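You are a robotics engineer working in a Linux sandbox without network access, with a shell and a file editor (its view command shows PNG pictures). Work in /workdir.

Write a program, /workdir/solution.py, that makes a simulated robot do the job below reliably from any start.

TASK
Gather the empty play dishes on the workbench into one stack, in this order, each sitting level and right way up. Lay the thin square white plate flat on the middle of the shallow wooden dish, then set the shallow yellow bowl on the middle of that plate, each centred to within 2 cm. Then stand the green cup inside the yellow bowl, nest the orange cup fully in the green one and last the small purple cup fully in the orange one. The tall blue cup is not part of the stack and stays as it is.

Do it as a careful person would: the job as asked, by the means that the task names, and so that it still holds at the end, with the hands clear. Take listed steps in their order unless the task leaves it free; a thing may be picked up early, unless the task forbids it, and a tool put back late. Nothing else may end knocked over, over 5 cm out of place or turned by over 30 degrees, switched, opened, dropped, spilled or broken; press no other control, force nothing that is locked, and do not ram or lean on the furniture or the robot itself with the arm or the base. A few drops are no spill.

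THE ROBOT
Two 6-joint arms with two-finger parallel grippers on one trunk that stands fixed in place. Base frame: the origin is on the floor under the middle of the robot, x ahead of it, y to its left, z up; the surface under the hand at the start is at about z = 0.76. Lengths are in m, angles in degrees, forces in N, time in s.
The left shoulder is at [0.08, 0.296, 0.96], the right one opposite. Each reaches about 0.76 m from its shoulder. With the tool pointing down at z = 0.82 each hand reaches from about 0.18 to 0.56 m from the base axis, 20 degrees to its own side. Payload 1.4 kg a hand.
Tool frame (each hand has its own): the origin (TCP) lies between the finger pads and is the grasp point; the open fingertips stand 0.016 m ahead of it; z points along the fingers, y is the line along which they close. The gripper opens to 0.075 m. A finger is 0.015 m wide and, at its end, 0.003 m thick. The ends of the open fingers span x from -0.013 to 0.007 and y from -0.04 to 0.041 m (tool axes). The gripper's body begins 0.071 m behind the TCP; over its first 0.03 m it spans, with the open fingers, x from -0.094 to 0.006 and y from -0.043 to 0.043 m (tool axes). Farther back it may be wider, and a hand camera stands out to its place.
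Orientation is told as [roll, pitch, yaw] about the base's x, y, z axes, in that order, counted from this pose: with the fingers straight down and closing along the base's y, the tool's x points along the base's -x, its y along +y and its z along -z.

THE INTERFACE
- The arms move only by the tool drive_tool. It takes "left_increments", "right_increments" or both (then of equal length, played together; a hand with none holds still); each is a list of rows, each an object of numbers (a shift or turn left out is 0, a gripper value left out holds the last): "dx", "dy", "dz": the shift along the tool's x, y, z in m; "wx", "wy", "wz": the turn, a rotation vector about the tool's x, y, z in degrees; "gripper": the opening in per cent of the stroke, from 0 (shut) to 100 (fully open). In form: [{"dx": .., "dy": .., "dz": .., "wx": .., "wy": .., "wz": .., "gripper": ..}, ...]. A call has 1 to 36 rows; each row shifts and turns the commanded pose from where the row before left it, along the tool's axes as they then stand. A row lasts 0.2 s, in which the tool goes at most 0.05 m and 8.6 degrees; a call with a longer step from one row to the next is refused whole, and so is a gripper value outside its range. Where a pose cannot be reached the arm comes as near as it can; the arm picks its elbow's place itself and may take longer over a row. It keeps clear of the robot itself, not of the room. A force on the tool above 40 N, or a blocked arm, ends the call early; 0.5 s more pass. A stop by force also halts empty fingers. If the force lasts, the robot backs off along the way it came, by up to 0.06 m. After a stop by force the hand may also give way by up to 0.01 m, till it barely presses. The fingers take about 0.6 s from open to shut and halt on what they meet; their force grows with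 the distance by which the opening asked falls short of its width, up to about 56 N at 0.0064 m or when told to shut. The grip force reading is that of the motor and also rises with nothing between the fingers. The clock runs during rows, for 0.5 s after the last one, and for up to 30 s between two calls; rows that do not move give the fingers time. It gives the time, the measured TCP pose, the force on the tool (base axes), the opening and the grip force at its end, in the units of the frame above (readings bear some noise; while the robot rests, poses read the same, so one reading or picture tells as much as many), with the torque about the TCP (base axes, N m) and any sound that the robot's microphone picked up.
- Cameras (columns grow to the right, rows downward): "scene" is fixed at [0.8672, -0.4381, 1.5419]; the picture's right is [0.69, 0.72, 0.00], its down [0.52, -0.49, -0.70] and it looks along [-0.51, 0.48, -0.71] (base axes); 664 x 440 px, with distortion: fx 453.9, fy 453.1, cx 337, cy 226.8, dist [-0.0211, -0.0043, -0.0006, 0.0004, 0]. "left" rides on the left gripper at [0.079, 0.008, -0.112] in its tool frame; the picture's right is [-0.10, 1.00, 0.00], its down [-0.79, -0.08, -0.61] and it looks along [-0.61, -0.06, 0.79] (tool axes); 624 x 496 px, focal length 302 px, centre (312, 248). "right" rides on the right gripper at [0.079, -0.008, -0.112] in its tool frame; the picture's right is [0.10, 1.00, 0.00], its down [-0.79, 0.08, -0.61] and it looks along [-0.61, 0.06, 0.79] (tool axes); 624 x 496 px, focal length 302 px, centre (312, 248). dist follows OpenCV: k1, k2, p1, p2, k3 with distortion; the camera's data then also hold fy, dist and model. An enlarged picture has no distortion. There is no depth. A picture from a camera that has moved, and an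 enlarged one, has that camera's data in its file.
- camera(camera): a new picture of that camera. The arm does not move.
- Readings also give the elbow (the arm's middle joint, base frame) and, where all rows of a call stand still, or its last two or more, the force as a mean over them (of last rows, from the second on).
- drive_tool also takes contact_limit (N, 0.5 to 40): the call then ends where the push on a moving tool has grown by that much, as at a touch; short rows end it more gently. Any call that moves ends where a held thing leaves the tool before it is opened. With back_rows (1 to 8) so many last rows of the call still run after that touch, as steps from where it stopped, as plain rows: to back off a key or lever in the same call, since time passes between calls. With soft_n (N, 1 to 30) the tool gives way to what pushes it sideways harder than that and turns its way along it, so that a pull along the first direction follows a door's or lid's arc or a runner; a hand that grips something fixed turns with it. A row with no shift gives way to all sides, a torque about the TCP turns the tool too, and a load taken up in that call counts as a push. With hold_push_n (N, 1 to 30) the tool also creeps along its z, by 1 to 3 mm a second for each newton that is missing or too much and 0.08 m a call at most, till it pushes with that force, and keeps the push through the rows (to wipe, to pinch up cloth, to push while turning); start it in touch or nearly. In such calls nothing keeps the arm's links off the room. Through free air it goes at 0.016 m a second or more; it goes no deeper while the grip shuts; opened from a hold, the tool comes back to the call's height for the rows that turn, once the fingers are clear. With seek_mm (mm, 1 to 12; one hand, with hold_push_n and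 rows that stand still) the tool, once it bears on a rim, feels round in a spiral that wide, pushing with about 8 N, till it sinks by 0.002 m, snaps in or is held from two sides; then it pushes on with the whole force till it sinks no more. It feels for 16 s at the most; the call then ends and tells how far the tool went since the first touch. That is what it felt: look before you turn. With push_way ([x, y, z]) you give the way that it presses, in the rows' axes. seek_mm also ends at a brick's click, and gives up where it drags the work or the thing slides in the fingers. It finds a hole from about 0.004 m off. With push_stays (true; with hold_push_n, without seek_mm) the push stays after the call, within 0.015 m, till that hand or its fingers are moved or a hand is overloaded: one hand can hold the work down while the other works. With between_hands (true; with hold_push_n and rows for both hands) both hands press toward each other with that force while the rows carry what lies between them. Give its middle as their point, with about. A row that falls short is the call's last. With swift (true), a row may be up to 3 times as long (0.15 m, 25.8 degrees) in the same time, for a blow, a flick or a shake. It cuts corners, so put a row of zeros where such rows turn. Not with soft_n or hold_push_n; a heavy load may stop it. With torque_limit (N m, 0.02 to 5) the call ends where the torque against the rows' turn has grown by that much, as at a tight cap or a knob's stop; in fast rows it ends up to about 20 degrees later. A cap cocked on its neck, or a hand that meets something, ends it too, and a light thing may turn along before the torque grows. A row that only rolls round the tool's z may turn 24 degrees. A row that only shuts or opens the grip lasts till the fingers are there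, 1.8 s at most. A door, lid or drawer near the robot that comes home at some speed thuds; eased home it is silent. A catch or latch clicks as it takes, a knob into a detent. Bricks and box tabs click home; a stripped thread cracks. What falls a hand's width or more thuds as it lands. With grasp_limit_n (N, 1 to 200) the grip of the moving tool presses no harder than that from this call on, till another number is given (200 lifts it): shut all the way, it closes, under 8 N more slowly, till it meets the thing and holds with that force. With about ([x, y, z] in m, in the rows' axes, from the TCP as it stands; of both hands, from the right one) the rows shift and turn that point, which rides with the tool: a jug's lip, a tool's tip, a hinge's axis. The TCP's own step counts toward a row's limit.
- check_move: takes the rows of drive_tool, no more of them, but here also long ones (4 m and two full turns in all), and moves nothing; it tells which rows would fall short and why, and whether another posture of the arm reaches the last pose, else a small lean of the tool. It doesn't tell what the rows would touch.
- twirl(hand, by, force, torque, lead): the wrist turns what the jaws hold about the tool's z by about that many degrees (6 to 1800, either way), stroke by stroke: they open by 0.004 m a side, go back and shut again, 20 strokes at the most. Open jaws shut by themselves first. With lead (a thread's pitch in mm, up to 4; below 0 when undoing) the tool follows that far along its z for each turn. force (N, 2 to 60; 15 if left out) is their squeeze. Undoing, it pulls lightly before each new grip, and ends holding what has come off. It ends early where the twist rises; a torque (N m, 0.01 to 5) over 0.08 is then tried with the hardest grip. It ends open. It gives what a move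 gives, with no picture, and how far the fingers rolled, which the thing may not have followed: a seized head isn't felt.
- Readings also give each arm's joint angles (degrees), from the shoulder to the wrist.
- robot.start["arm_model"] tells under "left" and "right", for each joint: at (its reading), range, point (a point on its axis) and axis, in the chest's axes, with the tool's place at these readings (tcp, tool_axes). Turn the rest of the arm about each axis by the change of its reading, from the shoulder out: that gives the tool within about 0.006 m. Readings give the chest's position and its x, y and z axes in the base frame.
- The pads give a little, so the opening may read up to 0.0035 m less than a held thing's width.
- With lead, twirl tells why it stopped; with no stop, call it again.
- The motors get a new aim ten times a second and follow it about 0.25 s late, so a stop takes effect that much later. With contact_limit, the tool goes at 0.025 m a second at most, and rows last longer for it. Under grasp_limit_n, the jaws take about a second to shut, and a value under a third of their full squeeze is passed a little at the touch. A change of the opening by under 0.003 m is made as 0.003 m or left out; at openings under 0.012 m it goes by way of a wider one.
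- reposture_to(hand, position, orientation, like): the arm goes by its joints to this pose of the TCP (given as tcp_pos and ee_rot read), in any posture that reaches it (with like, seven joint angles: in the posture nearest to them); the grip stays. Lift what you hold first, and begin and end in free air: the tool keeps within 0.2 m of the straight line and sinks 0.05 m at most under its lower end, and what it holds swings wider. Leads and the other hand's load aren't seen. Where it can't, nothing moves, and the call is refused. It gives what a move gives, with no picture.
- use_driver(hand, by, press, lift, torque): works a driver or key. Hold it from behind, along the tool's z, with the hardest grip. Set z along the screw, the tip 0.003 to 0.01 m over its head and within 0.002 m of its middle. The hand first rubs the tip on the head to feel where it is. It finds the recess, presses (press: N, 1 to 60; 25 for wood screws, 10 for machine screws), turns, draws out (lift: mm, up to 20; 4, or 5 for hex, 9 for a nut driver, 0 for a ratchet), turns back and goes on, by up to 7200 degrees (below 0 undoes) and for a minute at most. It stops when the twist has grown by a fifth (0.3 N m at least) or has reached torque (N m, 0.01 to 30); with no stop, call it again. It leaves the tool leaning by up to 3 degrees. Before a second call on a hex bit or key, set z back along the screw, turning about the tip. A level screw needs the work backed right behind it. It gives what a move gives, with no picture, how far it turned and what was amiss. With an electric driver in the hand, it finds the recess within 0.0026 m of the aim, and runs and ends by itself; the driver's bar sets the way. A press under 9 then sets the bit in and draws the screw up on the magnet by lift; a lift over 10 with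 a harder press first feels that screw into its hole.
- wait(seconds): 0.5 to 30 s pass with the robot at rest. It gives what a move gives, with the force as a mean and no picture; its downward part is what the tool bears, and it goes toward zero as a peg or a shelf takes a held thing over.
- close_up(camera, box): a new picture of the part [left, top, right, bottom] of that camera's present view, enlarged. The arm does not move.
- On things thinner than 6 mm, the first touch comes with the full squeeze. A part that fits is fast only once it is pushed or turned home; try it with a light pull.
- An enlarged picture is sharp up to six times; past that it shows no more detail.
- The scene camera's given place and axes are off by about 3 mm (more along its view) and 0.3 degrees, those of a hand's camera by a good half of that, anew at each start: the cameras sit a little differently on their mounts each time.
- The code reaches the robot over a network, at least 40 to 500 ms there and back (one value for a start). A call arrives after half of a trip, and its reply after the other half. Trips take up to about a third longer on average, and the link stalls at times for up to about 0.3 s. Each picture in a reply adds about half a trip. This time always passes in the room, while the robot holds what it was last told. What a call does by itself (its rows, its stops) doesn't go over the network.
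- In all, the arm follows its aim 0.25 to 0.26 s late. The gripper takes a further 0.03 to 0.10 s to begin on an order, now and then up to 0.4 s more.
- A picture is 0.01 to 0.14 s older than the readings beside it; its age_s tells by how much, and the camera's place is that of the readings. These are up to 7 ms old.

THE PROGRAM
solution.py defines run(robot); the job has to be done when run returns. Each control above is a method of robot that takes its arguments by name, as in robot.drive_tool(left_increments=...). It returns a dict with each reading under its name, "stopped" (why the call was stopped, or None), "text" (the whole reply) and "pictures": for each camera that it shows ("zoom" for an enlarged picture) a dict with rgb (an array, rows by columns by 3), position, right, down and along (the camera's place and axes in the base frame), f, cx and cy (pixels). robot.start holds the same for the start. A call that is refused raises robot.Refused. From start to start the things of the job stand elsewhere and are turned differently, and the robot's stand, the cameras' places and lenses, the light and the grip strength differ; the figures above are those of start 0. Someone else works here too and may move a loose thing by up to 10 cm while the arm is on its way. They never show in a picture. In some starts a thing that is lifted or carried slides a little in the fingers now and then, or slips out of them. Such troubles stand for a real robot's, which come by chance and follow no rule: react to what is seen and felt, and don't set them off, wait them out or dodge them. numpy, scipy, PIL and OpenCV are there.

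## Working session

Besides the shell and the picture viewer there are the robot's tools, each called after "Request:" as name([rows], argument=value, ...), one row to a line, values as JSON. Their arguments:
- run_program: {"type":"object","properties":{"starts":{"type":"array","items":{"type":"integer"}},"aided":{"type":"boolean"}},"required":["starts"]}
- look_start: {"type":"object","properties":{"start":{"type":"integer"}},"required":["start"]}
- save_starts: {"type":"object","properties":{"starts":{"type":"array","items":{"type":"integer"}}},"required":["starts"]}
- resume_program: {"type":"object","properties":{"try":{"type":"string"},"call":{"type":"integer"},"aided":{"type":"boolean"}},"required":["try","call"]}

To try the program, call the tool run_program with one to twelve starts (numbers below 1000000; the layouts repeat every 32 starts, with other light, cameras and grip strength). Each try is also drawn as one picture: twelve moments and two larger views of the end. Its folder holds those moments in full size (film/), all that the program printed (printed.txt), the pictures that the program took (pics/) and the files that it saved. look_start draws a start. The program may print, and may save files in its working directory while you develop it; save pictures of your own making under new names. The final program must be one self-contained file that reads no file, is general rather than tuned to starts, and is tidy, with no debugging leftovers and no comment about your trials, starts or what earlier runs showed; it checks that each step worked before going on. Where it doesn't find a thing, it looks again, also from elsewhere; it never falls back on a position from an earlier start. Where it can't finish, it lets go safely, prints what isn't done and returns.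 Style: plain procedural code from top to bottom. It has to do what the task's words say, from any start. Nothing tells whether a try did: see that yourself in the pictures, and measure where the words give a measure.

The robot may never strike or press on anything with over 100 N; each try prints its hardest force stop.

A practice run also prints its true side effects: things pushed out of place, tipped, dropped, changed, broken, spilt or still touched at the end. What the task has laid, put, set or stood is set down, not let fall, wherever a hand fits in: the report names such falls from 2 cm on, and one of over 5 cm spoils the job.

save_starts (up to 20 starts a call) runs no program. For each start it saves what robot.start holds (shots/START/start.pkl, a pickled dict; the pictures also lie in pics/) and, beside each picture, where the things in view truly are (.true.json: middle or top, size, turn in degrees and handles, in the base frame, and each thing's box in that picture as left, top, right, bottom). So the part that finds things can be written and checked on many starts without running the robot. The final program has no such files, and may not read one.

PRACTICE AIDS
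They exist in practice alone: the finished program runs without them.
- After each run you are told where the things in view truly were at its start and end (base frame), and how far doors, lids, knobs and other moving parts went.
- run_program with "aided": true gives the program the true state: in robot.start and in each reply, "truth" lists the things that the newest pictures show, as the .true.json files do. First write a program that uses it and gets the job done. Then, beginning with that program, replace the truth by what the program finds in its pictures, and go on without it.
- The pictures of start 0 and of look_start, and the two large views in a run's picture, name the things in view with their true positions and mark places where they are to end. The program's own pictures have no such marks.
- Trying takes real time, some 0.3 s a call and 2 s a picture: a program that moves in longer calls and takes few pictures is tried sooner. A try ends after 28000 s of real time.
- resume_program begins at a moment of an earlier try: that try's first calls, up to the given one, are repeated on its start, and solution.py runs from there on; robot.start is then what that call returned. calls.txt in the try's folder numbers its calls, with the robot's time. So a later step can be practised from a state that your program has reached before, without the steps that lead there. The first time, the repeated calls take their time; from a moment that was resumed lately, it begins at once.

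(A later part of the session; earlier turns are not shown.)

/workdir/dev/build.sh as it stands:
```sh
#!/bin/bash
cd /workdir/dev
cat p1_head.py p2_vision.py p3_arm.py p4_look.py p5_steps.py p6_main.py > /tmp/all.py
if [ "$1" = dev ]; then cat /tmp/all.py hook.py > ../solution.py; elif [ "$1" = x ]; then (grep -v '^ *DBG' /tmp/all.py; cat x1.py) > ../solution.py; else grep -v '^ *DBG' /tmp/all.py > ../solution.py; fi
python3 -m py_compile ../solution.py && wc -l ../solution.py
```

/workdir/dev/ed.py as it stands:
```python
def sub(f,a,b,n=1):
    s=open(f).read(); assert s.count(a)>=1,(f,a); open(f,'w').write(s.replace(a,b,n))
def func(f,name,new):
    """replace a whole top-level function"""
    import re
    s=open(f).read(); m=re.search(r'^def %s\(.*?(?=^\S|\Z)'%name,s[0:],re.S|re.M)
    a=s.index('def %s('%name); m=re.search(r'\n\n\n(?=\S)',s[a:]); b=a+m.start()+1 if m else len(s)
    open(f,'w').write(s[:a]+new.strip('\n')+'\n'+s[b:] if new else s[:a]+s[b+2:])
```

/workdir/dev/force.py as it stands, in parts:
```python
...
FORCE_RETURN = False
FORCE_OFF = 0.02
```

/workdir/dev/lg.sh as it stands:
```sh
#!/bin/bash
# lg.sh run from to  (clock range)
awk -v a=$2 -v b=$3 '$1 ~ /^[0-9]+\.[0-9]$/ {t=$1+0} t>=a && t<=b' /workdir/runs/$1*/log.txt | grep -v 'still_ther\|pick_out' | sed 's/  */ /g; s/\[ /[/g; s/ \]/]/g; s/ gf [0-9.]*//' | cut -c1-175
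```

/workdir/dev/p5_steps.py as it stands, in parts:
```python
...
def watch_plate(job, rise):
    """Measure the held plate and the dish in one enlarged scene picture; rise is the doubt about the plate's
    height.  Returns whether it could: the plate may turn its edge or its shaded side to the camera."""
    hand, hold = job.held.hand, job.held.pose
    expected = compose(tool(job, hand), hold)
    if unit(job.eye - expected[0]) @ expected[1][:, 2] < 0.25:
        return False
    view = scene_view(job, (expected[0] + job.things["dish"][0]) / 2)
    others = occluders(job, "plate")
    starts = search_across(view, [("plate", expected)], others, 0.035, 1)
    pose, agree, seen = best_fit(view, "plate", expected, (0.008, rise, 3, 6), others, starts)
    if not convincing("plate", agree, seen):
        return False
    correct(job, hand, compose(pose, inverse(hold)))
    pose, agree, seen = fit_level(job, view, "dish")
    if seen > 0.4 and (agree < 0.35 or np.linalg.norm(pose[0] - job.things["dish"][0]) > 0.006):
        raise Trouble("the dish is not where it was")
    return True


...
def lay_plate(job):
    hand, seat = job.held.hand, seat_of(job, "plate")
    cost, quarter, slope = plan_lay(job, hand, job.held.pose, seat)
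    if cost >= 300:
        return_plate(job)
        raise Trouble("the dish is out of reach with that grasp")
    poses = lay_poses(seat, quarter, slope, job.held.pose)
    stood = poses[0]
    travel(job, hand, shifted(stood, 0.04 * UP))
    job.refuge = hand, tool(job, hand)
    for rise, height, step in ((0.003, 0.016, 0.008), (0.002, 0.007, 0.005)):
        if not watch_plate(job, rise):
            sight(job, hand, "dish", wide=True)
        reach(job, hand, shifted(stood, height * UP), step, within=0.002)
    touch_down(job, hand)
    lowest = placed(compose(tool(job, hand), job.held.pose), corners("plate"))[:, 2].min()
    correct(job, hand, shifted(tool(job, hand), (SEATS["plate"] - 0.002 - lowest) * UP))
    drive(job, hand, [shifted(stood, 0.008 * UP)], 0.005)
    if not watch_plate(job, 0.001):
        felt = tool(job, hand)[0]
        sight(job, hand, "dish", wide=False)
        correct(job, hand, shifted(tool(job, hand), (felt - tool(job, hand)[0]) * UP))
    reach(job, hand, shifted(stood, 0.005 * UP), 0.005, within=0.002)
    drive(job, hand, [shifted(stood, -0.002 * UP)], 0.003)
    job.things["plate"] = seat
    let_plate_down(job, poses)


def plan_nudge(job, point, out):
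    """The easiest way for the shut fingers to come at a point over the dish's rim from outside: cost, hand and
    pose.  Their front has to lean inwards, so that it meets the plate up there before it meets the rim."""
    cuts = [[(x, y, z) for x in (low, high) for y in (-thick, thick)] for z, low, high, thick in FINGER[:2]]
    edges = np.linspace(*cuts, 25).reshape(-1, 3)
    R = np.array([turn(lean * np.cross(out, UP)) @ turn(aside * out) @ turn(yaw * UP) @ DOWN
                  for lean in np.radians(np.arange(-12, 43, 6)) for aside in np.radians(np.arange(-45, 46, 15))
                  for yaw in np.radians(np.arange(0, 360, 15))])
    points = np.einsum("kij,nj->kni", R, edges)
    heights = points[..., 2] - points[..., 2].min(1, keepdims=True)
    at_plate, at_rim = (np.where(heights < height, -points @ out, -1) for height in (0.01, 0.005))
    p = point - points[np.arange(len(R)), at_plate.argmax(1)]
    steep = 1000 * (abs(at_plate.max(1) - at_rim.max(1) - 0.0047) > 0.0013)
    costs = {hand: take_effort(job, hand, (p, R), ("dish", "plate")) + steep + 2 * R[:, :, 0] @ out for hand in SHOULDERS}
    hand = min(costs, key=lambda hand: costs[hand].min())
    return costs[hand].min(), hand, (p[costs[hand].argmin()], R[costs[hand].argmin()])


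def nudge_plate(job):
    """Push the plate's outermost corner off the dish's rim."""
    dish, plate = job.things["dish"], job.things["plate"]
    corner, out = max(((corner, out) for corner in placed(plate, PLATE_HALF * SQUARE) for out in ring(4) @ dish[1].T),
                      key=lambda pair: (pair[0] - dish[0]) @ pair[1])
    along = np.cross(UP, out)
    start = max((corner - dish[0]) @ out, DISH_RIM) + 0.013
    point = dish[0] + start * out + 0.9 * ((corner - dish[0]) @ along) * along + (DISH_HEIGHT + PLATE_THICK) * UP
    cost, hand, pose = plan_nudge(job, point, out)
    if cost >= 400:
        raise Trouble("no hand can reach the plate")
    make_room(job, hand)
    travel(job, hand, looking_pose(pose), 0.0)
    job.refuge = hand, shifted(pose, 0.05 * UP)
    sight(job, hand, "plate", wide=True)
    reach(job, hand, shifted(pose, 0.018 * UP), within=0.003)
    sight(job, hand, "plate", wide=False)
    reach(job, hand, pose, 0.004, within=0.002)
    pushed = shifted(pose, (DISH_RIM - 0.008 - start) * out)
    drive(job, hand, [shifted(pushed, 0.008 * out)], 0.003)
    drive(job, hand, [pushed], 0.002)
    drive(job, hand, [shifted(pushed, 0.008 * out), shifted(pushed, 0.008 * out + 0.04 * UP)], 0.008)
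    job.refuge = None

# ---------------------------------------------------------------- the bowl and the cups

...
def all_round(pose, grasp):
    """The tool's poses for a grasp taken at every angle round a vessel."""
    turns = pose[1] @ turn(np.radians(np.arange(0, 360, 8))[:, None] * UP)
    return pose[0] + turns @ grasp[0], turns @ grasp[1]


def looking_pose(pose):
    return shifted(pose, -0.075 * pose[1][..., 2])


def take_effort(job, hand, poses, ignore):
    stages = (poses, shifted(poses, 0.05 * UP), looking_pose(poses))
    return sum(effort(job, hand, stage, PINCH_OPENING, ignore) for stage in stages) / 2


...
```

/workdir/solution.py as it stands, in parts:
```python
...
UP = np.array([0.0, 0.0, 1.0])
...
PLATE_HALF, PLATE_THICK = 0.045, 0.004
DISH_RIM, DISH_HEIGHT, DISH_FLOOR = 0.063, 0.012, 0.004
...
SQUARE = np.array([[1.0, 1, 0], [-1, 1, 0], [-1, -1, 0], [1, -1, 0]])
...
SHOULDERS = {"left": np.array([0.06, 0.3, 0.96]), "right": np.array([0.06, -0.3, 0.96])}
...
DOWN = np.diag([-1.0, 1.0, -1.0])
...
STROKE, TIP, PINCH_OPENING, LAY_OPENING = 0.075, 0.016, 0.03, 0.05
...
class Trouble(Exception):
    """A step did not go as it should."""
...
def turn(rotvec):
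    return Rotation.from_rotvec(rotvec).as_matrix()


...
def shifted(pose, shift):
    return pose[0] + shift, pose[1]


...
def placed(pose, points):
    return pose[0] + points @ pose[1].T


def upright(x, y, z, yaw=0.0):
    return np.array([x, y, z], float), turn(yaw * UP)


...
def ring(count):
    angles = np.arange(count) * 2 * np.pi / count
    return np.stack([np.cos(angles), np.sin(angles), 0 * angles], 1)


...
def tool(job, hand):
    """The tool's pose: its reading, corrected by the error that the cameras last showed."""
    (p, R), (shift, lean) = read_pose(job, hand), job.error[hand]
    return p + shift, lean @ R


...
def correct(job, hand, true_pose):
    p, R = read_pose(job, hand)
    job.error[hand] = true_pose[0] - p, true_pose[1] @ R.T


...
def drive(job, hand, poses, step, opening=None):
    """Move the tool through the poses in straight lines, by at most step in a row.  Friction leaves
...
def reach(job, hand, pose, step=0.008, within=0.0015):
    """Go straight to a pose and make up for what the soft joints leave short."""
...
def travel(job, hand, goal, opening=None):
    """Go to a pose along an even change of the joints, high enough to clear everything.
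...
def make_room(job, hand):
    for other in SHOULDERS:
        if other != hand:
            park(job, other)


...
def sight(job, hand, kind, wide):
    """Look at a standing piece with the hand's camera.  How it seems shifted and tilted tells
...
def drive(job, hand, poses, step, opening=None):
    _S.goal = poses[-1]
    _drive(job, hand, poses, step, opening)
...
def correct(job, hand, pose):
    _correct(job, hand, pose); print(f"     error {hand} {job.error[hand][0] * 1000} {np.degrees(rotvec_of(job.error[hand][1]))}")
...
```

Request:
run_program(starts=[203,305,208,209,204,205,211,214], aided=true)

```text
start 203: the program ran to its end; ended at 143 s after 69 calls; force stops 0; side effects: none; picture: runs/063_start203/film.png
truly, at the start (base frame, m): art tile middle [0.55, -0.25, 0.862], turned 90.0 degrees; coin dish middle [0.506, 0.174, 0.766], turned -94.0 degrees; bubble trough middle [0.549, 0.31, 0.781], turned -177.0 degrees; big nesting cup middle [0.409, 0.329, 0.79], turned -169.0 degrees; bubble cup top [0.549, 0.31, 0.764], turned -177.0 degrees; middle nesting cup middle [0.372, 0.087, 0.788], turned 46.0 degrees; nest cup top [0.409, 0.329, 0.764], turned -169.0 degrees; small nesting cup middle [0.376, 0.229, 0.786], turned 152.0 degrees; nest cup top [0.372, 0.087, 0.764], turned 46.0 degrees; plastic cup middle [0.55, -0.25, 0.81], turned 90.0 degrees; rechargeable cell middle [0.647, -0.345, 0.791], turned -90.0 degrees; game disc middle [0.69, 0.249, 0.791], turned -90.0 degrees; cell tester test button middle [0.66, -0.25, 0.789], slid to -0.0 (shut 0.0, open 0.003); disc stand middle [0.69, 0.249, 0.778], turned 90.0 degrees; rechargeable cell middle [0.689, -0.345, 0.791], turned -90.0 degrees
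truly, at the end (base frame, m): art tile middle [0.491, 0.175, 0.766], turned 87.0 degrees; coin dish middle [0.506, 0.174, 0.766], turned -94.0 degrees; bubble trough middle [0.549, 0.31, 0.781], turned -177.0 degrees; big nesting cup middle [0.409, 0.329, 0.79], turned -169.0 degrees; bubble cup top [0.549, 0.31, 0.764], turned -177.0 degrees; middle nesting cup middle [0.372, 0.087, 0.788], turned 46.0 degrees; small nesting cup middle [0.376, 0.229, 0.786], turned 152.0 degrees
truly, parts that move: cell tester test button slides from 0 (shut) to 3 (open) mm: -0 at the start, -0 to -0 on the way, -0 at the end; disc polisher lid turns from 0 (shut) to 100 (open) degrees: -0 at the start, -0 to -0 on the way, -0 at the end; disc polisher crank turns from 0 (shut) to 360 (open) degrees: 0 at the start, 0 to 0 on the way, 0 at the end; counting coin bank reset button slides from 0 (shut) to 3 (open) mm: -0 at the start, -0 to -0 on the way, -0 at the end; toy safe number button slides from 0 (shut) to 3 (open) mm: -0 at the start, -0 to -0 on the way, -0 at the end; cell tester contact flap turns from 0 (shut) to 115 (open) degrees: -0 at the start, -0 to -0 on the way, -0 at the end; toy safe door turns from 0 (shut) to 110 (open) degrees: 0 at the start, 0 to 0 on the way, 0 at the end; orange bench drawer slides from 0 (shut) to 400 (open) mm: 0 at the start, 0 to 0 on the way, 0 at the end
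54s v12 Trying again: the dish is out of reach with that grasp.
115s v22 SUM stood err [-2.9  0.7 10.1] tilt 40 / 40
142s v24 SUM seen 0.0 off [-15.   1.   0.] yaw 1 tilt 0 dish [0.506, 0.174, 0.766]

start 305: the program ran to its end; ended at 98 s after 57 calls; force stops 0; side effects: none; picture: runs/063_start305/film.png
truly, at the start (base frame, m): art tile middle [0.55, -0.25, 0.862], turned 90.0 degrees; coin dish middle [0.528, -0.004, 0.766], turned -160.0 degrees; bubble trough middle [0.539, 0.18, 0.781], turned -177.0 degrees; big nesting cup middle [0.383, 0.143, 0.79], turned -4.0 degrees; bubble cup top [0.539, 0.18, 0.764], turned -177.0 degrees; middle nesting cup middle [0.383, -0.144, 0.788], turned -54.0 degrees; nest cup top [0.383, 0.143, 0.764], turned -4.0 degrees; small nesting cup middle [0.369, -0.021, 0.786], turned -68.0 degrees; nest cup top [0.383, -0.144, 0.764], turned -54.0 degrees; plastic cup middle [0.55, -0.25, 0.81], turned 90.0 degrees
truly, at the end (base frame, m): art tile middle [0.533, 0.004, 0.766], turned -150.0 degrees; coin dish middle [0.528, -0.004, 0.766], turned -160.0 degrees; bubble trough middle [0.539, 0.18, 0.781], turned -177.0 degrees; big nesting cup middle [0.383, 0.143, 0.79], turned -4.0 degrees; bubble cup top [0.539, 0.18, 0.764], turned -177.0 degrees; middle nesting cup middle [0.383, -0.144, 0.788], turned -54.0 degrees; nest cup top [0.383, 0.143, 0.764], turned -4.0 degrees; small nesting cup middle [0.369, -0.021, 0.786], turned -68.0 degrees; nest cup top [0.383, -0.144, 0.764], turned -54.0 degrees
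truly, parts that move: disc polisher lid turns from 0 (shut) to 100 (open) degrees: -0 at the start, -0 to -0 on the way, -0 at the end; disc polisher crank turns from 0 (shut) to 360 (open) degrees: 0 at the start, 0 to 0 on the way, 0 at the end; cell tester contact flap turns from 0 (shut) to 115 (open) degrees: -0 at the start, -0 to -0 on the way, -0 at the end; circuit board contact flap turns from 0 (shut) to 115 (open) degrees: -0 at the start, -0 to -0 on the way, -0 at the end
72s v25 SUM stood err [ 2.  12.1  3.3] tilt 63 / 61
98s v27 SUM seen 0.0 off [5. 8. 0.] yaw 10 tilt 0 dish [0.528, -0.004, 0.766]

start 208: the program ran to its end; ended at 281 s after 126 calls; force stops 0; side effects: none; picture: runs/063_start208/film.png
truly, at the start (base frame, m): art tile middle [0.5, -0.25, 0.862], turned 90.0 degrees; coin dish middle [0.468, -0.103, 0.766], turned 60.0 degrees; bubble trough middle [0.454, 0.078, 0.781], turned 168.0 degrees; big nesting cup middle [0.406, 0.249, 0.79], turned 29.0 degrees; bubble cup top [0.454, 0.078, 0.764], turned 168.0 degrees; middle nesting cup middle [0.306, -0.092, 0.788], turned -3.0 degrees; small nesting cup middle [0.325, 0.002, 0.786], turned -175.0 degrees; nest cup top [0.306, -0.092, 0.764], turned -3.0 degrees; plastic cup middle [0.5, -0.25, 0.81], turned 90.0 degrees; rechargeable cell middle [0.597, -0.345, 0.791], turned -90.0 degrees; circuit board contact flap middle [0.66, -0.452, 0.83], turned to -0.0 degrees (shut 0.0, open 115.0); game disc middle [0.64, 0.099, 0.791], turned -90.0 degrees
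truly, at the end (base frame, m): art tile middle [0.476, -0.096, 0.77], turned 60.0 degrees; coin dish middle [0.466, -0.108, 0.766], turned 61.0 degrees; bubble trough middle [0.454, 0.078, 0.781], turned 168.0 degrees; big nesting cup middle [0.406, 0.249, 0.79], turned 29.0 degrees; bubble cup top [0.454, 0.078, 0.764], turned 168.0 degrees; middle nesting cup middle [0.306, -0.092, 0.788], turned -3.0 degrees; small nesting cup middle [0.325, 0.002, 0.786], turned -175.0 degrees; nest cup top [0.306, -0.092, 0.764], turned -3.0 degrees; plastic cup middle [0.5, -0.25, 0.81], turned 90.0 degrees; circuit board contact flap middle [0.66, -0.452, 0.83], turned to -0.0 degrees (shut 0.0, open 115.0); rechargeable cell middle [0.597, -0.345, 0.791], turned -90.0 degrees
truly, parts that move: circuit board contact flap turns from 0 (shut) to 115 (open) degrees: -0 at the start, -0 to -0 on the way, -0 at the end; disc polisher lid turns from 0 (shut) to 100 (open) degrees: -0 at the start, -0 to -0 on the way, -0 at the end; counting coin bank reset button slides from 0 (shut) to 3 (open) mm: -0 at the start, -0 to -0 on the way, -0 at the end; disc polisher crank turns from 0 (shut) to 360 (open) degrees: 0 at the start, 0 to 0 on the way, 0 at the end; toy safe number button slides from 0 (shut) to 3 (open) mm: -0 at the start, -0 to -0 on the way, -0 at the end; cell tester test button slides from 0 (shut) to 3 (open) mm: -0 at the start, -0 to -0 on the way, -0 at the end; cell tester contact flap turns from 0 (shut) to 115 (open) degrees: -0 at the start, -0 to -0 on the way, -0 at the end
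71s v16 SUM stood err [3.3 9.  9.7] tilt 61 / 61
98s v18 SUM seen 7.5 off [13. 21.  5.] yaw -6 tilt 5 dish [0.468, -0.103, 0.766]
134s v22 SUM seen 7.2 off [11. 13.  4.] yaw -2 tilt 5 dish [0.468, -0.104, 0.766]
171s v26 SUM seen 7.2 off [10. 12.  4.] yaw -2 tilt 5 dish [0.468, -0.104, 0.766]
207s v30 SUM seen 7.2 off [11. 12.  4.] yaw -1 tilt 5 dish [0.467, -0.105, 0.766]
243s v34 SUM seen 7.2 off [10. 12.  4.] yaw -2 tilt 5 dish [0.467, -0.107, 0.766]
280s v38 SUM seen 7.2 off [10. 12.  4.] yaw -1 tilt 5 dish [0.466, -0.108, 0.766]

start 209: the program ran to its end; ended at 105 s after 55 calls; force stops 0; side effects: none; picture: runs/063_start209/film.png
truly, at the start (base frame, m): art tile middle [0.55, -0.25, 0.862], turned 90.0 degrees; coin dish middle [0.528, -0.004, 0.766], turned -160.0 degrees; bubble trough middle [0.539, 0.18, 0.781], turned -177.0 degrees; big nesting cup middle [0.383, 0.143, 0.79], turned -4.0 degrees; bubble cup top [0.539, 0.18, 0.764], turned -177.0 degrees; middle nesting cup middle [0.383, -0.144, 0.788], turned -54.0 degrees; nest cup top [0.383, 0.143, 0.764], turned -4.0 degrees; small nesting cup middle [0.369, -0.021, 0.786], turned -68.0 degrees; nest cup top [0.383, -0.144, 0.764], turned -54.0 degrees; plastic cup middle [0.55, -0.25, 0.81], turned 90.0 degrees
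truly, at the end (base frame, m): art tile middle [0.538, -0.009, 0.766], turned 115.0 degrees; coin dish middle [0.528, -0.004, 0.766], turned -160.0 degrees; bubble trough middle [0.539, 0.18, 0.781], turned -177.0 degrees; big nesting cup middle [0.383, 0.143, 0.79], turned -4.0 degrees; bubble cup top [0.539, 0.18, 0.764], turned -177.0 degrees; middle nesting cup middle [0.383, -0.144, 0.788], turned -54.0 degrees; small nesting cup middle [0.369, -0.021, 0.786], turned -68.0 degrees
truly, parts that move: disc polisher lid turns from 0 (shut) to 100 (open) degrees: -0 at the start, -0 to -0 on the way, -0 at the end; disc polisher crank turns from 0 (shut) to 360 (open) degrees: 0 at the start, 0 to 0 on the way, 0 at the end; cell tester contact flap turns from 0 (shut) to 115 (open) degrees: -0 at the start, -0 to -0 on the way, -0 at the end; cell tester test button slides from 0 (shut) to 3 (open) mm: -0 at the start, -0 to -0 on the way, -0 at the end; orange bench drawer slides from 0 (shut) to 400 (open) mm: 0 at the start, 0 to 0 on the way, 0 at the end
76s v20 SUM stood err [ 1.8 -4.2  7.5] tilt 54 / 54
104s v22 SUM seen 0.0 off [10. -5.  0.] yaw 5 tilt 0 dish [0.528, -0.004, 0.766]

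start 204: the program ran to its end; ended at 226 s after 129 calls; force stops 0; side effects: none; picture: runs/063_start204/film.png
truly, at the start (base frame, m): art tile middle [0.6, -0.25, 0.862], turned 90.0 degrees; coin dish middle [0.566, 0.007, 0.766], turned -121.0 degrees; bubble trough middle [0.593, 0.246, 0.781], turned -121.0 degrees; big nesting cup middle [0.511, 0.403, 0.79], turned 104.0 degrees; bubble cup top [0.593, 0.246, 0.764], turned -121.0 degrees; middle nesting cup middle [0.421, 0.08, 0.788], turned -4.0 degrees; nest cup top [0.511, 0.403, 0.764], turned 104.0 degrees; small nesting cup middle [0.422, 0.179, 0.786], turned 133.0 degrees; nest cup top [0.421, 0.08, 0.764], turned -4.0 degrees; plastic cup middle [0.6, -0.25, 0.81], turned 90.0 degrees
truly, at the end (base frame, m): art tile middle [0.557, 0.009, 0.77], turned 47.0 degrees; coin dish middle [0.566, 0.007, 0.766], turned -121.0 degrees; bubble trough middle [0.593, 0.246, 0.781], turned -121.0 degrees; big nesting cup middle [0.511, 0.403, 0.79], turned 104.0 degrees; bubble cup top [0.593, 0.246, 0.764], turned -121.0 degrees; middle nesting cup middle [0.421, 0.08, 0.788], turned -4.0 degrees; nest cup top [0.511, 0.403, 0.764], turned 104.0 degrees; small nesting cup middle [0.422, 0.179, 0.786], turned 133.0 degrees; nest cup top [0.421, 0.08, 0.764], turned -4.0 degrees
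truly, parts that move: cell tester test button slides from 0 (shut) to 3 (open) mm: -0 at the start, -0 to -0 on the way, -0 at the end; circuit board contact flap turns from 0 (shut) to 115 (open) degrees: -0 at the start, -0 to -0 on the way, -0 at the end; cell tester contact flap turns from 0 (shut) to 115 (open) degrees: -0 at the start, -0 to -0 on the way, -0 at the end; disc polisher lid turns from 0 (shut) to 100 (open) degrees: -0 at the start, -0 to -0 on the way, -0 at the end; disc polisher crank turns from 0 (shut) to 360 (open) degrees: 0 at the start, 0 to 0 on the way, 0 at the end
49s v15 Trying again: the dish is not where it was.
74s v20 Trying again: the dish is not where it was.
98s v25 Trying again: the dish is not where it was.
123s v30 Trying again: the dish is not where it was.
150s v35 Trying again: the dish is not where it was.
175s v40 Trying again: the dish is not where it was.
203s v46 SUM stood err [-5.6 -2.9  9.1] tilt 39 / 40
226s v46 Not done: the bowl is not in the stack; the green is not in the stack; the orange is not in the stack; the purple is not in the stack.

start 205: the program ran to its end; ended at 270 s after 113 calls; force stops 0; side effects: none; picture: runs/063_start205/film.png
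truly, at the start (base frame, m): art tile middle [0.6, -0.3, 0.862], turned 90.0 degrees; coin dish middle [0.595, -0.114, 0.766], turned 1.0 degrees; bubble trough middle [0.6, 0.189, 0.781], turned 90.0 degrees; big nesting cup middle [0.499, 0.367, 0.79], turned 66.0 degrees; bubble cup top [0.6, 0.189, 0.764], turned 90.0 degrees; middle nesting cup middle [0.427, -0.051, 0.788], turned -120.0 degrees; nest cup top [0.499, 0.367, 0.764], turned 66.0 degrees; small nesting cup middle [0.5, 0.075, 0.786], turned 51.0 degrees; nest cup top [0.427, -0.051, 0.764], turned -120.0 degrees; plastic cup middle [0.6, -0.3, 0.81], turned 90.0 degrees
truly, at the end (base frame, m): art tile middle [0.602, -0.122, 0.77], turned -174.0 degrees; coin dish middle [0.595, -0.109, 0.766], turned 0.0 degrees; bubble trough middle [0.6, 0.189, 0.781], turned 90.0 degrees; big nesting cup middle [0.499, 0.367, 0.79], turned 66.0 degrees; bubble cup top [0.6, 0.189, 0.764], turned 90.0 degrees; middle nesting cup middle [0.427, -0.051, 0.788], turned -120.0 degrees; nest cup top [0.499, 0.367, 0.764], turned 66.0 degrees; small nesting cup middle [0.5, 0.075, 0.786], turned 51.0 degrees; nest cup top [0.427, -0.051, 0.764], turned -120.0 degrees
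truly, parts that move: cell tester test button slides from 0 (shut) to 3 (open) mm: -0 at the start, -0 to -0 on the way, -0 at the end; disc polisher crank turns from 0 (shut) to 360 (open) degrees: 0 at the start, 0 to 0 on the way, 0 at the end; cell tester contact flap turns from 0 (shut) to 115 (open) degrees: -0 at the start, -0 to -0 on the way, -0 at the end; disc polisher lid turns from 0 (shut) to 100 (open) degrees: -0 at the start, -0 to -0 on the way, -0 at the end
62s v16 SUM stood err [ 5.  -2.8  9.3] tilt 56 / 54
88s v18 SUM seen 4.8 off [  7. -13.   4.] yaw 7 tilt 5 dish [0.595, -0.114, 0.766]
126s v22 SUM seen 4.8 off [  7. -13.   4.] yaw 7 tilt 5 dish [0.595, -0.113, 0.766]
161s v26 SUM seen 4.7 off [  7. -13.   4.] yaw 7 tilt 5 dish [0.595, -0.113, 0.766]
197s v30 SUM seen 4.7 off [  7. -13.   4.] yaw 7 tilt 5 dish [0.595, -0.112, 0.766]
233s v34 SUM seen 4.7 off [  7. -13.   4.] yaw 6 tilt 5 dish [0.595, -0.109, 0.766]
269s v38 SUM seen 4.7 off [  7. -13.   4.] yaw 6 tilt 5 dish [0.595, -0.109, 0.766]

start 211: the program ran to its end; ended at 99 s after 58 calls; force stops 0; side effects: none; picture: runs/063_start211/film.png
truly, at the start (base frame, m): art tile middle [0.55, -0.3, 0.862], turned 90.0 degrees; coin dish middle [0.525, 0.004, 0.766], turned -82.0 degrees; bubble trough middle [0.538, 0.164, 0.781], turned 34.0 degrees; big nesting cup middle [0.393, 0.215, 0.79], turned 45.0 degrees; bubble cup top [0.538, 0.164, 0.764], turned 34.0 degrees; middle nesting cup middle [0.386, -0.033, 0.788], turned -75.0 degrees; nest cup top [0.393, 0.215, 0.764], turned 45.0 degrees; small nesting cup middle [0.357, 0.079, 0.786], turned 174.0 degrees; nest cup top [0.386, -0.033, 0.764], turned -75.0 degrees; plastic cup middle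 [0.55, -0.3, 0.81], turned 90.0 degrees; rechargeable cell middle [0.647, -0.395, 0.791], turned -90.0 degrees
truly, at the end (base frame, m): art tile middle [0.544, 0.017, 0.766], turned 96.0 degrees; coin dish middle [0.531, 0.006, 0.766], turned -82.0 degrees; bubble trough middle [0.538, 0.164, 0.781], turned 34.0 degrees; big nesting cup middle [0.393, 0.215, 0.79], turned 45.0 degrees; bubble cup top [0.538, 0.164, 0.764], turned 34.0 degrees; middle nesting cup middle [0.386, -0.033, 0.788], turned -75.0 degrees; nest cup top [0.393, 0.215, 0.764], turned 45.0 degrees; small nesting cup middle [0.357, 0.079, 0.786], turned 174.0 degrees; nest cup top [0.386, -0.033, 0.764], turned -75.0 degrees; plastic cup middle [0.55, -0.3, 0.81], turned 90.0 degrees
truly, parts that move: cell tester test button slides from 0 (shut) to 3 (open) mm: -0 at the start, -0 to -0 on the way, -0 at the end; cell tester contact flap turns from 0 (shut) to 115 (open) degrees: -0 at the start, -0 to -0 on the way, -0 at the end; circuit board contact flap turns from 0 (shut) to 115 (open) degrees: -0 at the start, -0 to -0 on the way, -0 at the end; disc polisher lid turns from 0 (shut) to 100 (open) degrees: -0 at the start, -0 to -0 on the way, -0 at the end; disc polisher crank turns from 0 (shut) to 360 (open) degrees: 0 at the start, 0 to 0 on the way, 0 at the end
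72s v18 SUM stood err [2.3 4.3 0.9] tilt 61 / 61
98s v20 SUM seen 0.0 off [13. 11.  0.] yaw -2 tilt 0 dish [0.531, 0.006, 0.766]

start 214: the program ran to its end; ended at 94 s after 65 calls; force stops 0; side effects: none; picture: runs/063_start214/film.png
truly, at the start (base frame, m): art tile middle [0.6, -0.25, 0.862], turned 90.0 degrees; coin dish middle [0.567, -0.017, 0.766], turned -55.0 degrees; bubble trough middle [0.601, 0.148, 0.781], turned 3.0 degrees; big nesting cup middle [0.466, 0.285, 0.79], turned -68.0 degrees; bubble cup top [0.601, 0.148, 0.764], turned 3.0 degrees; middle nesting cup middle [0.43, 0.033, 0.788], turned 90.0 degrees; small nesting cup middle [0.499, 0.153, 0.786], turned 173.0 degrees; nest cup top [0.43, 0.033, 0.764], turned 90.0 degrees; plastic cup middle [0.6, -0.25, 0.81], turned 90.0 degrees
truly, at the end (base frame, m): art tile middle [0.562, -0.011, 0.766], turned 24.0 degrees; coin dish middle [0.567, -0.017, 0.766], turned -56.0 degrees; bubble trough middle [0.601, 0.148, 0.781], turned 3.0 degrees; big nesting cup middle [0.466, 0.285, 0.79], turned -68.0 degrees; bubble cup top [0.601, 0.148, 0.764], turned 3.0 degrees; middle nesting cup middle [0.43, 0.033, 0.788], turned 90.0 degrees; small nesting cup middle [0.499, 0.153, 0.786], turned 173.0 degrees; nest cup top [0.43, 0.033, 0.764], turned 90.0 degrees
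truly, parts that move: cell tester test button slides from 0 (shut) to 3 (open) mm: -0 at the start, -0 to -0 on the way, -0 at the end; circuit board contact flap turns from 0 (shut) to 115 (open) degrees: -0 at the start, -0 to -0 on the way, -0 at the end; cell tester contact flap turns from 0 (shut) to 115 (open) degrees: -0 at the start, -0 to -0 on the way, -0 at the end; disc polisher lid turns from 0 (shut) to 100 (open) degrees: -0 at the start, -0 to -0 on the way, -0 at the end; disc polisher crank turns from 0 (shut) to 360 (open) degrees: 0 at the start, 0 to 0 on the way, 0 at the end; orange bench drawer slides from 0 (shut) to 400 (open) mm: 0 at the start, 0 to 0 on the way, 0 at the end
68s v28 SUM stood err [-1.7 -5.7  9.6] tilt 54 / 54
93s v30 SUM seen 0.0 off [-5.  6.  0.] yaw -10 tilt 0 dish [0.567, -0.017, 0.766]
```

```bash
cd /workdir/dev; ./lg.sh 063_start204 40 100 | grep -vE 'park|stand_by|back_off' | cut -c1-150 | head -50; python3 show.py 063_start204 13 14 15 19 20 43; python3 -c "
import cv2
a=cv2.imread('/tmp/a.png'); cv2.imwrite('/tmp/a.png',cv2.resize(a,None,fx=0.75,fy=0.75))"
```

```text
 41.1 lay_plate:travel r rows 28 at [498.8 -16.8 858.9] miss [-0.8 -0.4 -2.6] F [0.8 1. 2.2] open 3.1 q [34 34 119 -32 -16 68] 
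 v013 sight dish a 0.56 s 0.95 dp [-6.2 -6.3 3.9] dr [-0.3 -1.6 0.7] | true [566. 7. 766.] tilt 0 err [-5.2 -13.2 3.4]
 v013 sight dish a 0.56 s 0.95 dp [-6.2 -6.3 3.9] dr [-0.3 -1.6 0.7] | true [566. 7. 766.] tilt 0 err [-5.2 -13.2 3.4]
 v013 sight dish a 0.22 s 0.88 dp [-8.5 -5.9 2.] dr [-2.2 1.4 0.6] | true [566. 7. 766.] tilt 0 err [-7.2 -12.5 1.5]
 v013 sight dish a 0.31 s 0.86 dp [-6.3 -0.6 6.3] dr [1.5 -2.5 2.8] | true [566. 7. 766.] tilt 0 err [-5.4 -7.6 5.8]
 v013 sight dish a 0.56 s 0.95 dp [-6.2 -6.3 3.9] dr [-0.3 -1.6 0.7] | true [566. 7. 766.] tilt 0 err [-5.2 -13.2 3.4]
 error right [-1.6 -2.6 4.5] [0.1 -0.2 0.2]
 43.2 lay_plate:reach r rows 4 at [500.4 -16.5 836.7] miss [0.8 -0.2 -0.8] F [0.2 1.6 1.5] open 3.1 q [33 37 123 -41 -15 67] 
 v014 watch_plat plate a 0.99 s 0.78 dp [-3.1 -0.9 -0.3] dr [-0.1 -0.6 0.6] | true [545. 4. 809.] tilt 39 err [1.8 -5.9 0.4]
 v014 watch_plat plate a 0.99 s 0.78 dp [-3.1 -0.9 -0.3] dr [-0.1 -0.6 0.6] | true [545. 4. 809.] tilt 39 err [1.8 -5.9 0.4]
 v014 watch_plat plate a 0.99 s 0.78 dp [-3.1 -0.9 -0.3] dr [-0.1 -0.5 0.6] | true [545. 4. 809.] tilt 39 err [1.8 -5.9 0.4]
 error right [-4.8 -4. 3.7] [-0. -0.7 0.8]
 v014 fit_level dish a 0.95 s 0.93 dp [-0. 0. 0.] dr [0.1 0.3 0.] | true [566. 7. 766.] tilt 0 err [1.1 -6.8 -0.5]
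 v014 fit_level dish a 0.95 s 0.93 dp [1. 1. 0.1] dr [0.1 0.3 1.8] | true [566. 7. 766.] tilt 0 err [1.1 -6.8 -0.4]
 45.0 lay_plate:reach r rows 3 at [500.5 -17. 829.7] miss [0.8 -0.7 1.2] F [-2.5 -2. 1.4] open 3.1 q [33 38 122 -41 -15 68] 
 46.2 lay_plate:touch_down r rows 3 at [502.1 -16.1 828.3] miss [1.6 0.9 3.6] F [-3.1 -1.3 2.2] open 3.1 q [33 39 122 -43 -15 68] 
 47.4 lay_plate:touch_down r rows 3 at [503.4 -15.5 827.4] miss [1.3 0.6 4.1] F [-3.1 -1.2 2.2] open 3.1 q [33 39 122 -44 -15 68] 
 error right [-4.8 -4. -6.] [-0. -0.7 0.8]
 48.9 lay_plate:drive r rows 4 at [497.8 -17.3 830.7] miss [-1.9 -1. 1.2] F [-1.2 -0.7 -2.7] open 3.1 q [33 35 122 -37 -15 68] 
 v015 sight dish a 0.21 s 0.99 dp [-3.9 0.6 -5.6] dr [2.2 -0.4 0.6] | true [566. 7. 766.] tilt 0 err [-2.8 -6.5 -6.1]
Trying again: the dish is not where it was.
 v017 fit_level dish a 0.95 s 1.00 dp [-0. -0. -0.] dr [0. 0.2 0.] | true [566. 7. 766.] tilt 0 err [1.2 -6.9 -0.5]
 v017 fit_level dish a 0.95 s 1.00 dp [1. 0.9 -0.] dr [0. 0.2 -1.2] | true [566. 7. 766.] tilt 0 err [1.2 -6.9 -0.5]
 65.5 lay_plate:travel r rows 29 at [497.7 -15.8 860.8] miss [-2. 0.6 -0.7] F [0.6 0.6 1.3] open 3.1 q [34 30 122 -33 -15 68] 
 v018 sight dish a 0.30 s 0.92 dp [-0. -3.8 -7.7] dr [-1.4 0.4 0.3] | true [566. 7. 766.] tilt 0 err [1.2 -10.6 -8.2]
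 v018 sight dish a 0.75 s 0.85 dp [-2.7 -0.6 -10.6] dr [-0.3 -0.4 0.6] | true [566. 7. 766.] tilt 0 err [-1.5 -7.5 -11.1]
 v018 sight dish a 0.75 s 0.85 dp [-2.7 -0.6 -10.6] dr [-0.3 -0.3 0.6] | true [566. 7. 766.] tilt 0 err [-1.6 -7.4 -11.1]
 v018 sight dish a 0.55 s 0.77 dp [-8.2 2.1 -10.7] dr [-2.6 -2.4 -0.] | true [566. 7. 766.] tilt 0 err [-7.3 -4.6 -11.2]
 v018 sight dish a 0.75 s 0.85 dp [-2.6 -0.6 -10.6] dr [-0.3 -0.4 0.6] | true [566. 7. 766.] tilt 0 err [-1.5 -7.5 -11.1]
 error right [-1.6 -3.4 4.9] [0.3 -0.4 0.2]
 68.0 lay_plate:reach r rows 6 at [499.7 -16.6 838.] miss [0. -0.1 0.5] F [-0.3 0.9 1.9] open 3.1 q [33 36 123 -41 -15 67] 
 v019 watch_plat plate a 0.99 s 0.78 dp [-3. -0.8 -0.3] dr [-0.4 -0.5 0.4] | true [544. 6. 810.] tilt 39 err [2. -7.5 0.7]
 v019 watch_plat plate a 0.99 s 0.78 dp [-3. -0.8 -0.3] dr [-0.4 -0.5 0.4] | true [544. 6. 810.] tilt 39 err [2. -7.5 0.7]
 v019 watch_plat plate a 0.99 s 0.78 dp [-3. -0.8 -0.3] dr [-0.4 -0.5 0.4] | true [544. 6. 810.] tilt 39 err [2. -7.5 0.7]
 error right [-4.8 -4.3 4.3] [-0.1 -0.9 0.7]
 v019 fit_level dish a 0.94 s 0.93 dp [-0.1 -0. 0.] dr [0.1 0.3 0.] | true [566. 7. 766.] tilt 0 err [1.1 -6.9 -0.5]
 v019 fit_level dish a 0.94 s 0.93 dp [0.9 1. 0.] dr [0.1 0.3 1.8] | true [566. 7. 766.] tilt 0 err [1.1 -6.9 -0.5]
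 69.8 lay_plate:reach r rows 3 at [499.8 -16.9 829.6] miss [0.2 -0.5 1.1] F [-3.4 -0.8 2.4] open 3.1 q [33 38 122 -42 -15 68] 
 71.0 lay_plate:touch_down r rows 3 at [501.5 -15.6 828.9] miss [1.7 1.3 4.3] F [-2.1 -1.1 2.8] open 3.1 q [33 39 122 -43 -15 68] 
 72.2 lay_plate:touch_down r rows 3 at [503.2 -14.6 827.9] miss [1.7 1. 4.] F [-2.3 -2. 3.3] open 3.1 q [33 40 122 -45 -15 68] 
 error right [-4.8 -4.3 -5.9] [-0.1 -0.9 0.7]
 73.6 lay_plate:drive r rows 4 at [497.6 -18.7 829.8] miss [-2. -2.3 0.3] F [0.5 -0.1 -3.5] open 3.1 q [33 35 121 -36 -15 68] 
 v020 sight dish a 0.21 s 0.96 dp [-3.3 -1.4 -4.5] dr [2.6 0. 1.] | true [566. 7. 766.] tilt 0 err [-2.2 -8.6 -5.]
Trying again: the dish is not where it was.
 v022 fit_level dish a 0.95 s 1.00 dp [-0. 0. -0.] dr [0. 0.2 -0.] | true [566. 7. 766.] tilt 0 err [1.2 -6.9 -0.5]
 v022 fit_level dish a 0.95 s 1.00 dp [1. 1. -0.] dr [0. 0.2 1.8] | true [566. 7. 766.] tilt 0 err [1.2 -6.9 -0.5]
 90.0 lay_plate:travel r rows 29 at [497.3 -17.4 859.] miss [-2.3 -1. -2.5] F [-2.2 -1.2 2.6] open 3.1 q [34 30 122 -33 -16 68] 
 v023 sight dish a 0.30 s 0.91 dp [-0.7 -4.5 -7.3] dr [-1.5 -0.3 -0.1] | true [566. 7. 766.] tilt 0 err [0.4 -11.3 -7.8]
 v023 sight dish a 0.75 s 0.87 dp [-1.6 -2.6 -9.9] dr [-0.3 -0.4 0.1] | true [566. 7. 766.] tilt 0 err [-0.5 -9.4 -10.4]
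 v023 sight dish a 0.74 s 0.87 dp [-1.4 -2.6 -10.] dr [-0.3 -0.4 0.1] | true [566. 7. 766.] tilt 0 err [-0.3 -9.5 -10.5]
```

View /tmp/a.png

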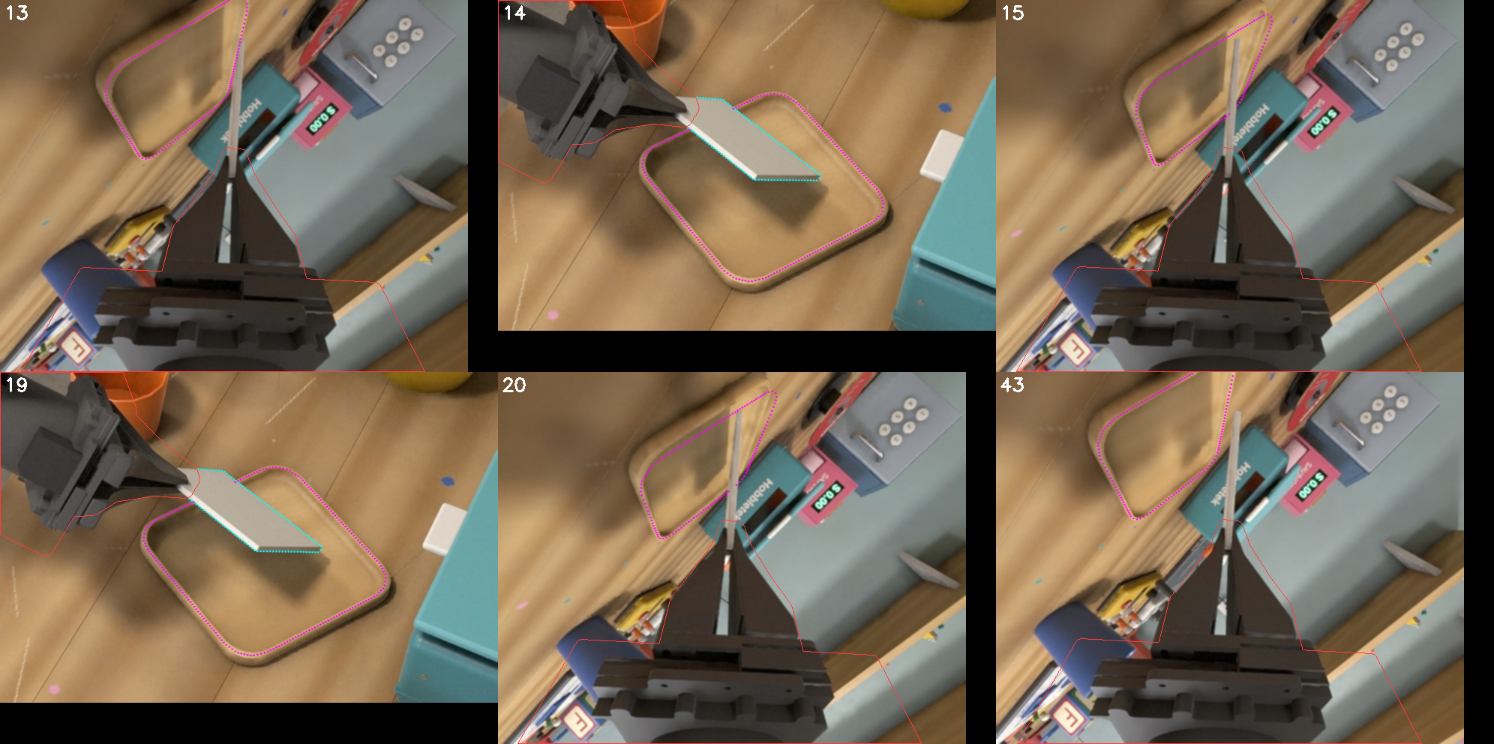

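```bash
cd /workdir/dev; cat > /tmp/e.py <<'EOF'
from ed import *
sub('p5_steps.py','expected[1][:, 2] < 0.25:','expected[1][:, 2] < 0.15:')
sub('p5_steps.py','''    if not watch_plate(job, 0.001):
        felt = tool(job, hand)[0]
        sight(job, hand, "dish", wide=False)
        correct(job, hand, shifted(tool(job, hand), (felt - tool(job, hand)[0]) * UP))
''','''    watch_plate(job, 0.001)
''')
s=open('p5_steps.py').read()
a=s.index('def plan_nudge'); b=s.index('# ---------------------------------------------------------------- the bowl')
s=s[:a]+'''def plan_nudge(job, point, out):
    """The easiest way to hold the shut fingertips at a point outside the dish, so that they do not
    hide the plate from the hand's camera: cost, hand and the tool's pose."""
    plans = []
    for hand in SHOULDERS:
        for pitch in np.radians([0, 15, 30, 40]):
            R = turn([0, -pitch, 0]) @ DOWN
            poses = all_round(upright(*point), (-R @ [0.007 if pitch else 0.001, 0, TIP], R))
            costs = take_effort(job, hand, poses, ("dish", "plate")) + 8 * np.clip(poses[1][:, :, 0] @ out, 0, 1)
            i = costs.argmin()
            plans.append((costs[i] + 4 * pitch ** 2, hand, (poses[0][i], poses[1][i])))
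    return min(plans, key=lambda plan: plan[0])


def nudge_plate(job):
    """Push the plate's outermost corner off the dish's rim.  The fingertips rise as they go, so that
    they pass between the rim's top and the plate's even where their height is a little off."""
    dish, plate = job.things["dish"], job.things["plate"]
    corner, out = max(((corner, out) for corner in placed(plate, PLATE_HALF * SQUARE) for out in ring(4) @ dish[1].T),
                      key=lambda pair: (pair[0] - dish[0]) @ pair[1])
    along = np.cross(UP, out)
    lead_in = max((corner - dish[0]) @ out - DISH_RIM, 0) + 0.012
    point = dish[0] + (DISH_RIM + 0.005) * out + 0.9 * ((corner - dish[0]) @ along) * along + (DISH_HEIGHT - 0.002) * UP
    cost, hand, pose = plan_nudge(job, point + lead_in * out, out)
    if cost >= 400:
        raise Trouble("no hand can reach the plate")
    make_room(job, hand)
    travel(job, hand, looking_pose(pose), 0.0)
    job.refuge = hand, shifted(pose, 0.05 * UP)
    sight(job, hand, "plate", wide=True)
    reach(job, hand, shifted(pose, 0.018 * UP), within=0.003)
    sight(job, hand, "plate", wide=False)
    reach(job, hand, pose, 0.004, within=0.002)
    for push in (0, 0.008, 0.016, 0.024):
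        drive(job, hand, [shifted(pose, 0.35 * push * UP - (lead_in + push) * out)], 0.003)
    drive(job, hand, [shifted(tool(job, hand), 0.04 * UP)], 0.008)
    job.refuge = None


'''+s[b:]
open('p5_steps.py','w').write(s)
EOF
PYTHONPATH=. python3 /tmp/e.py; sed -i 's/^FORCE_OFF = 0.02$/FORCE_OFF = 0.022/' force.py;  ./build.sh dev; cat force.py >> ../solution.py
```

```text
1728 ../solution.py
```

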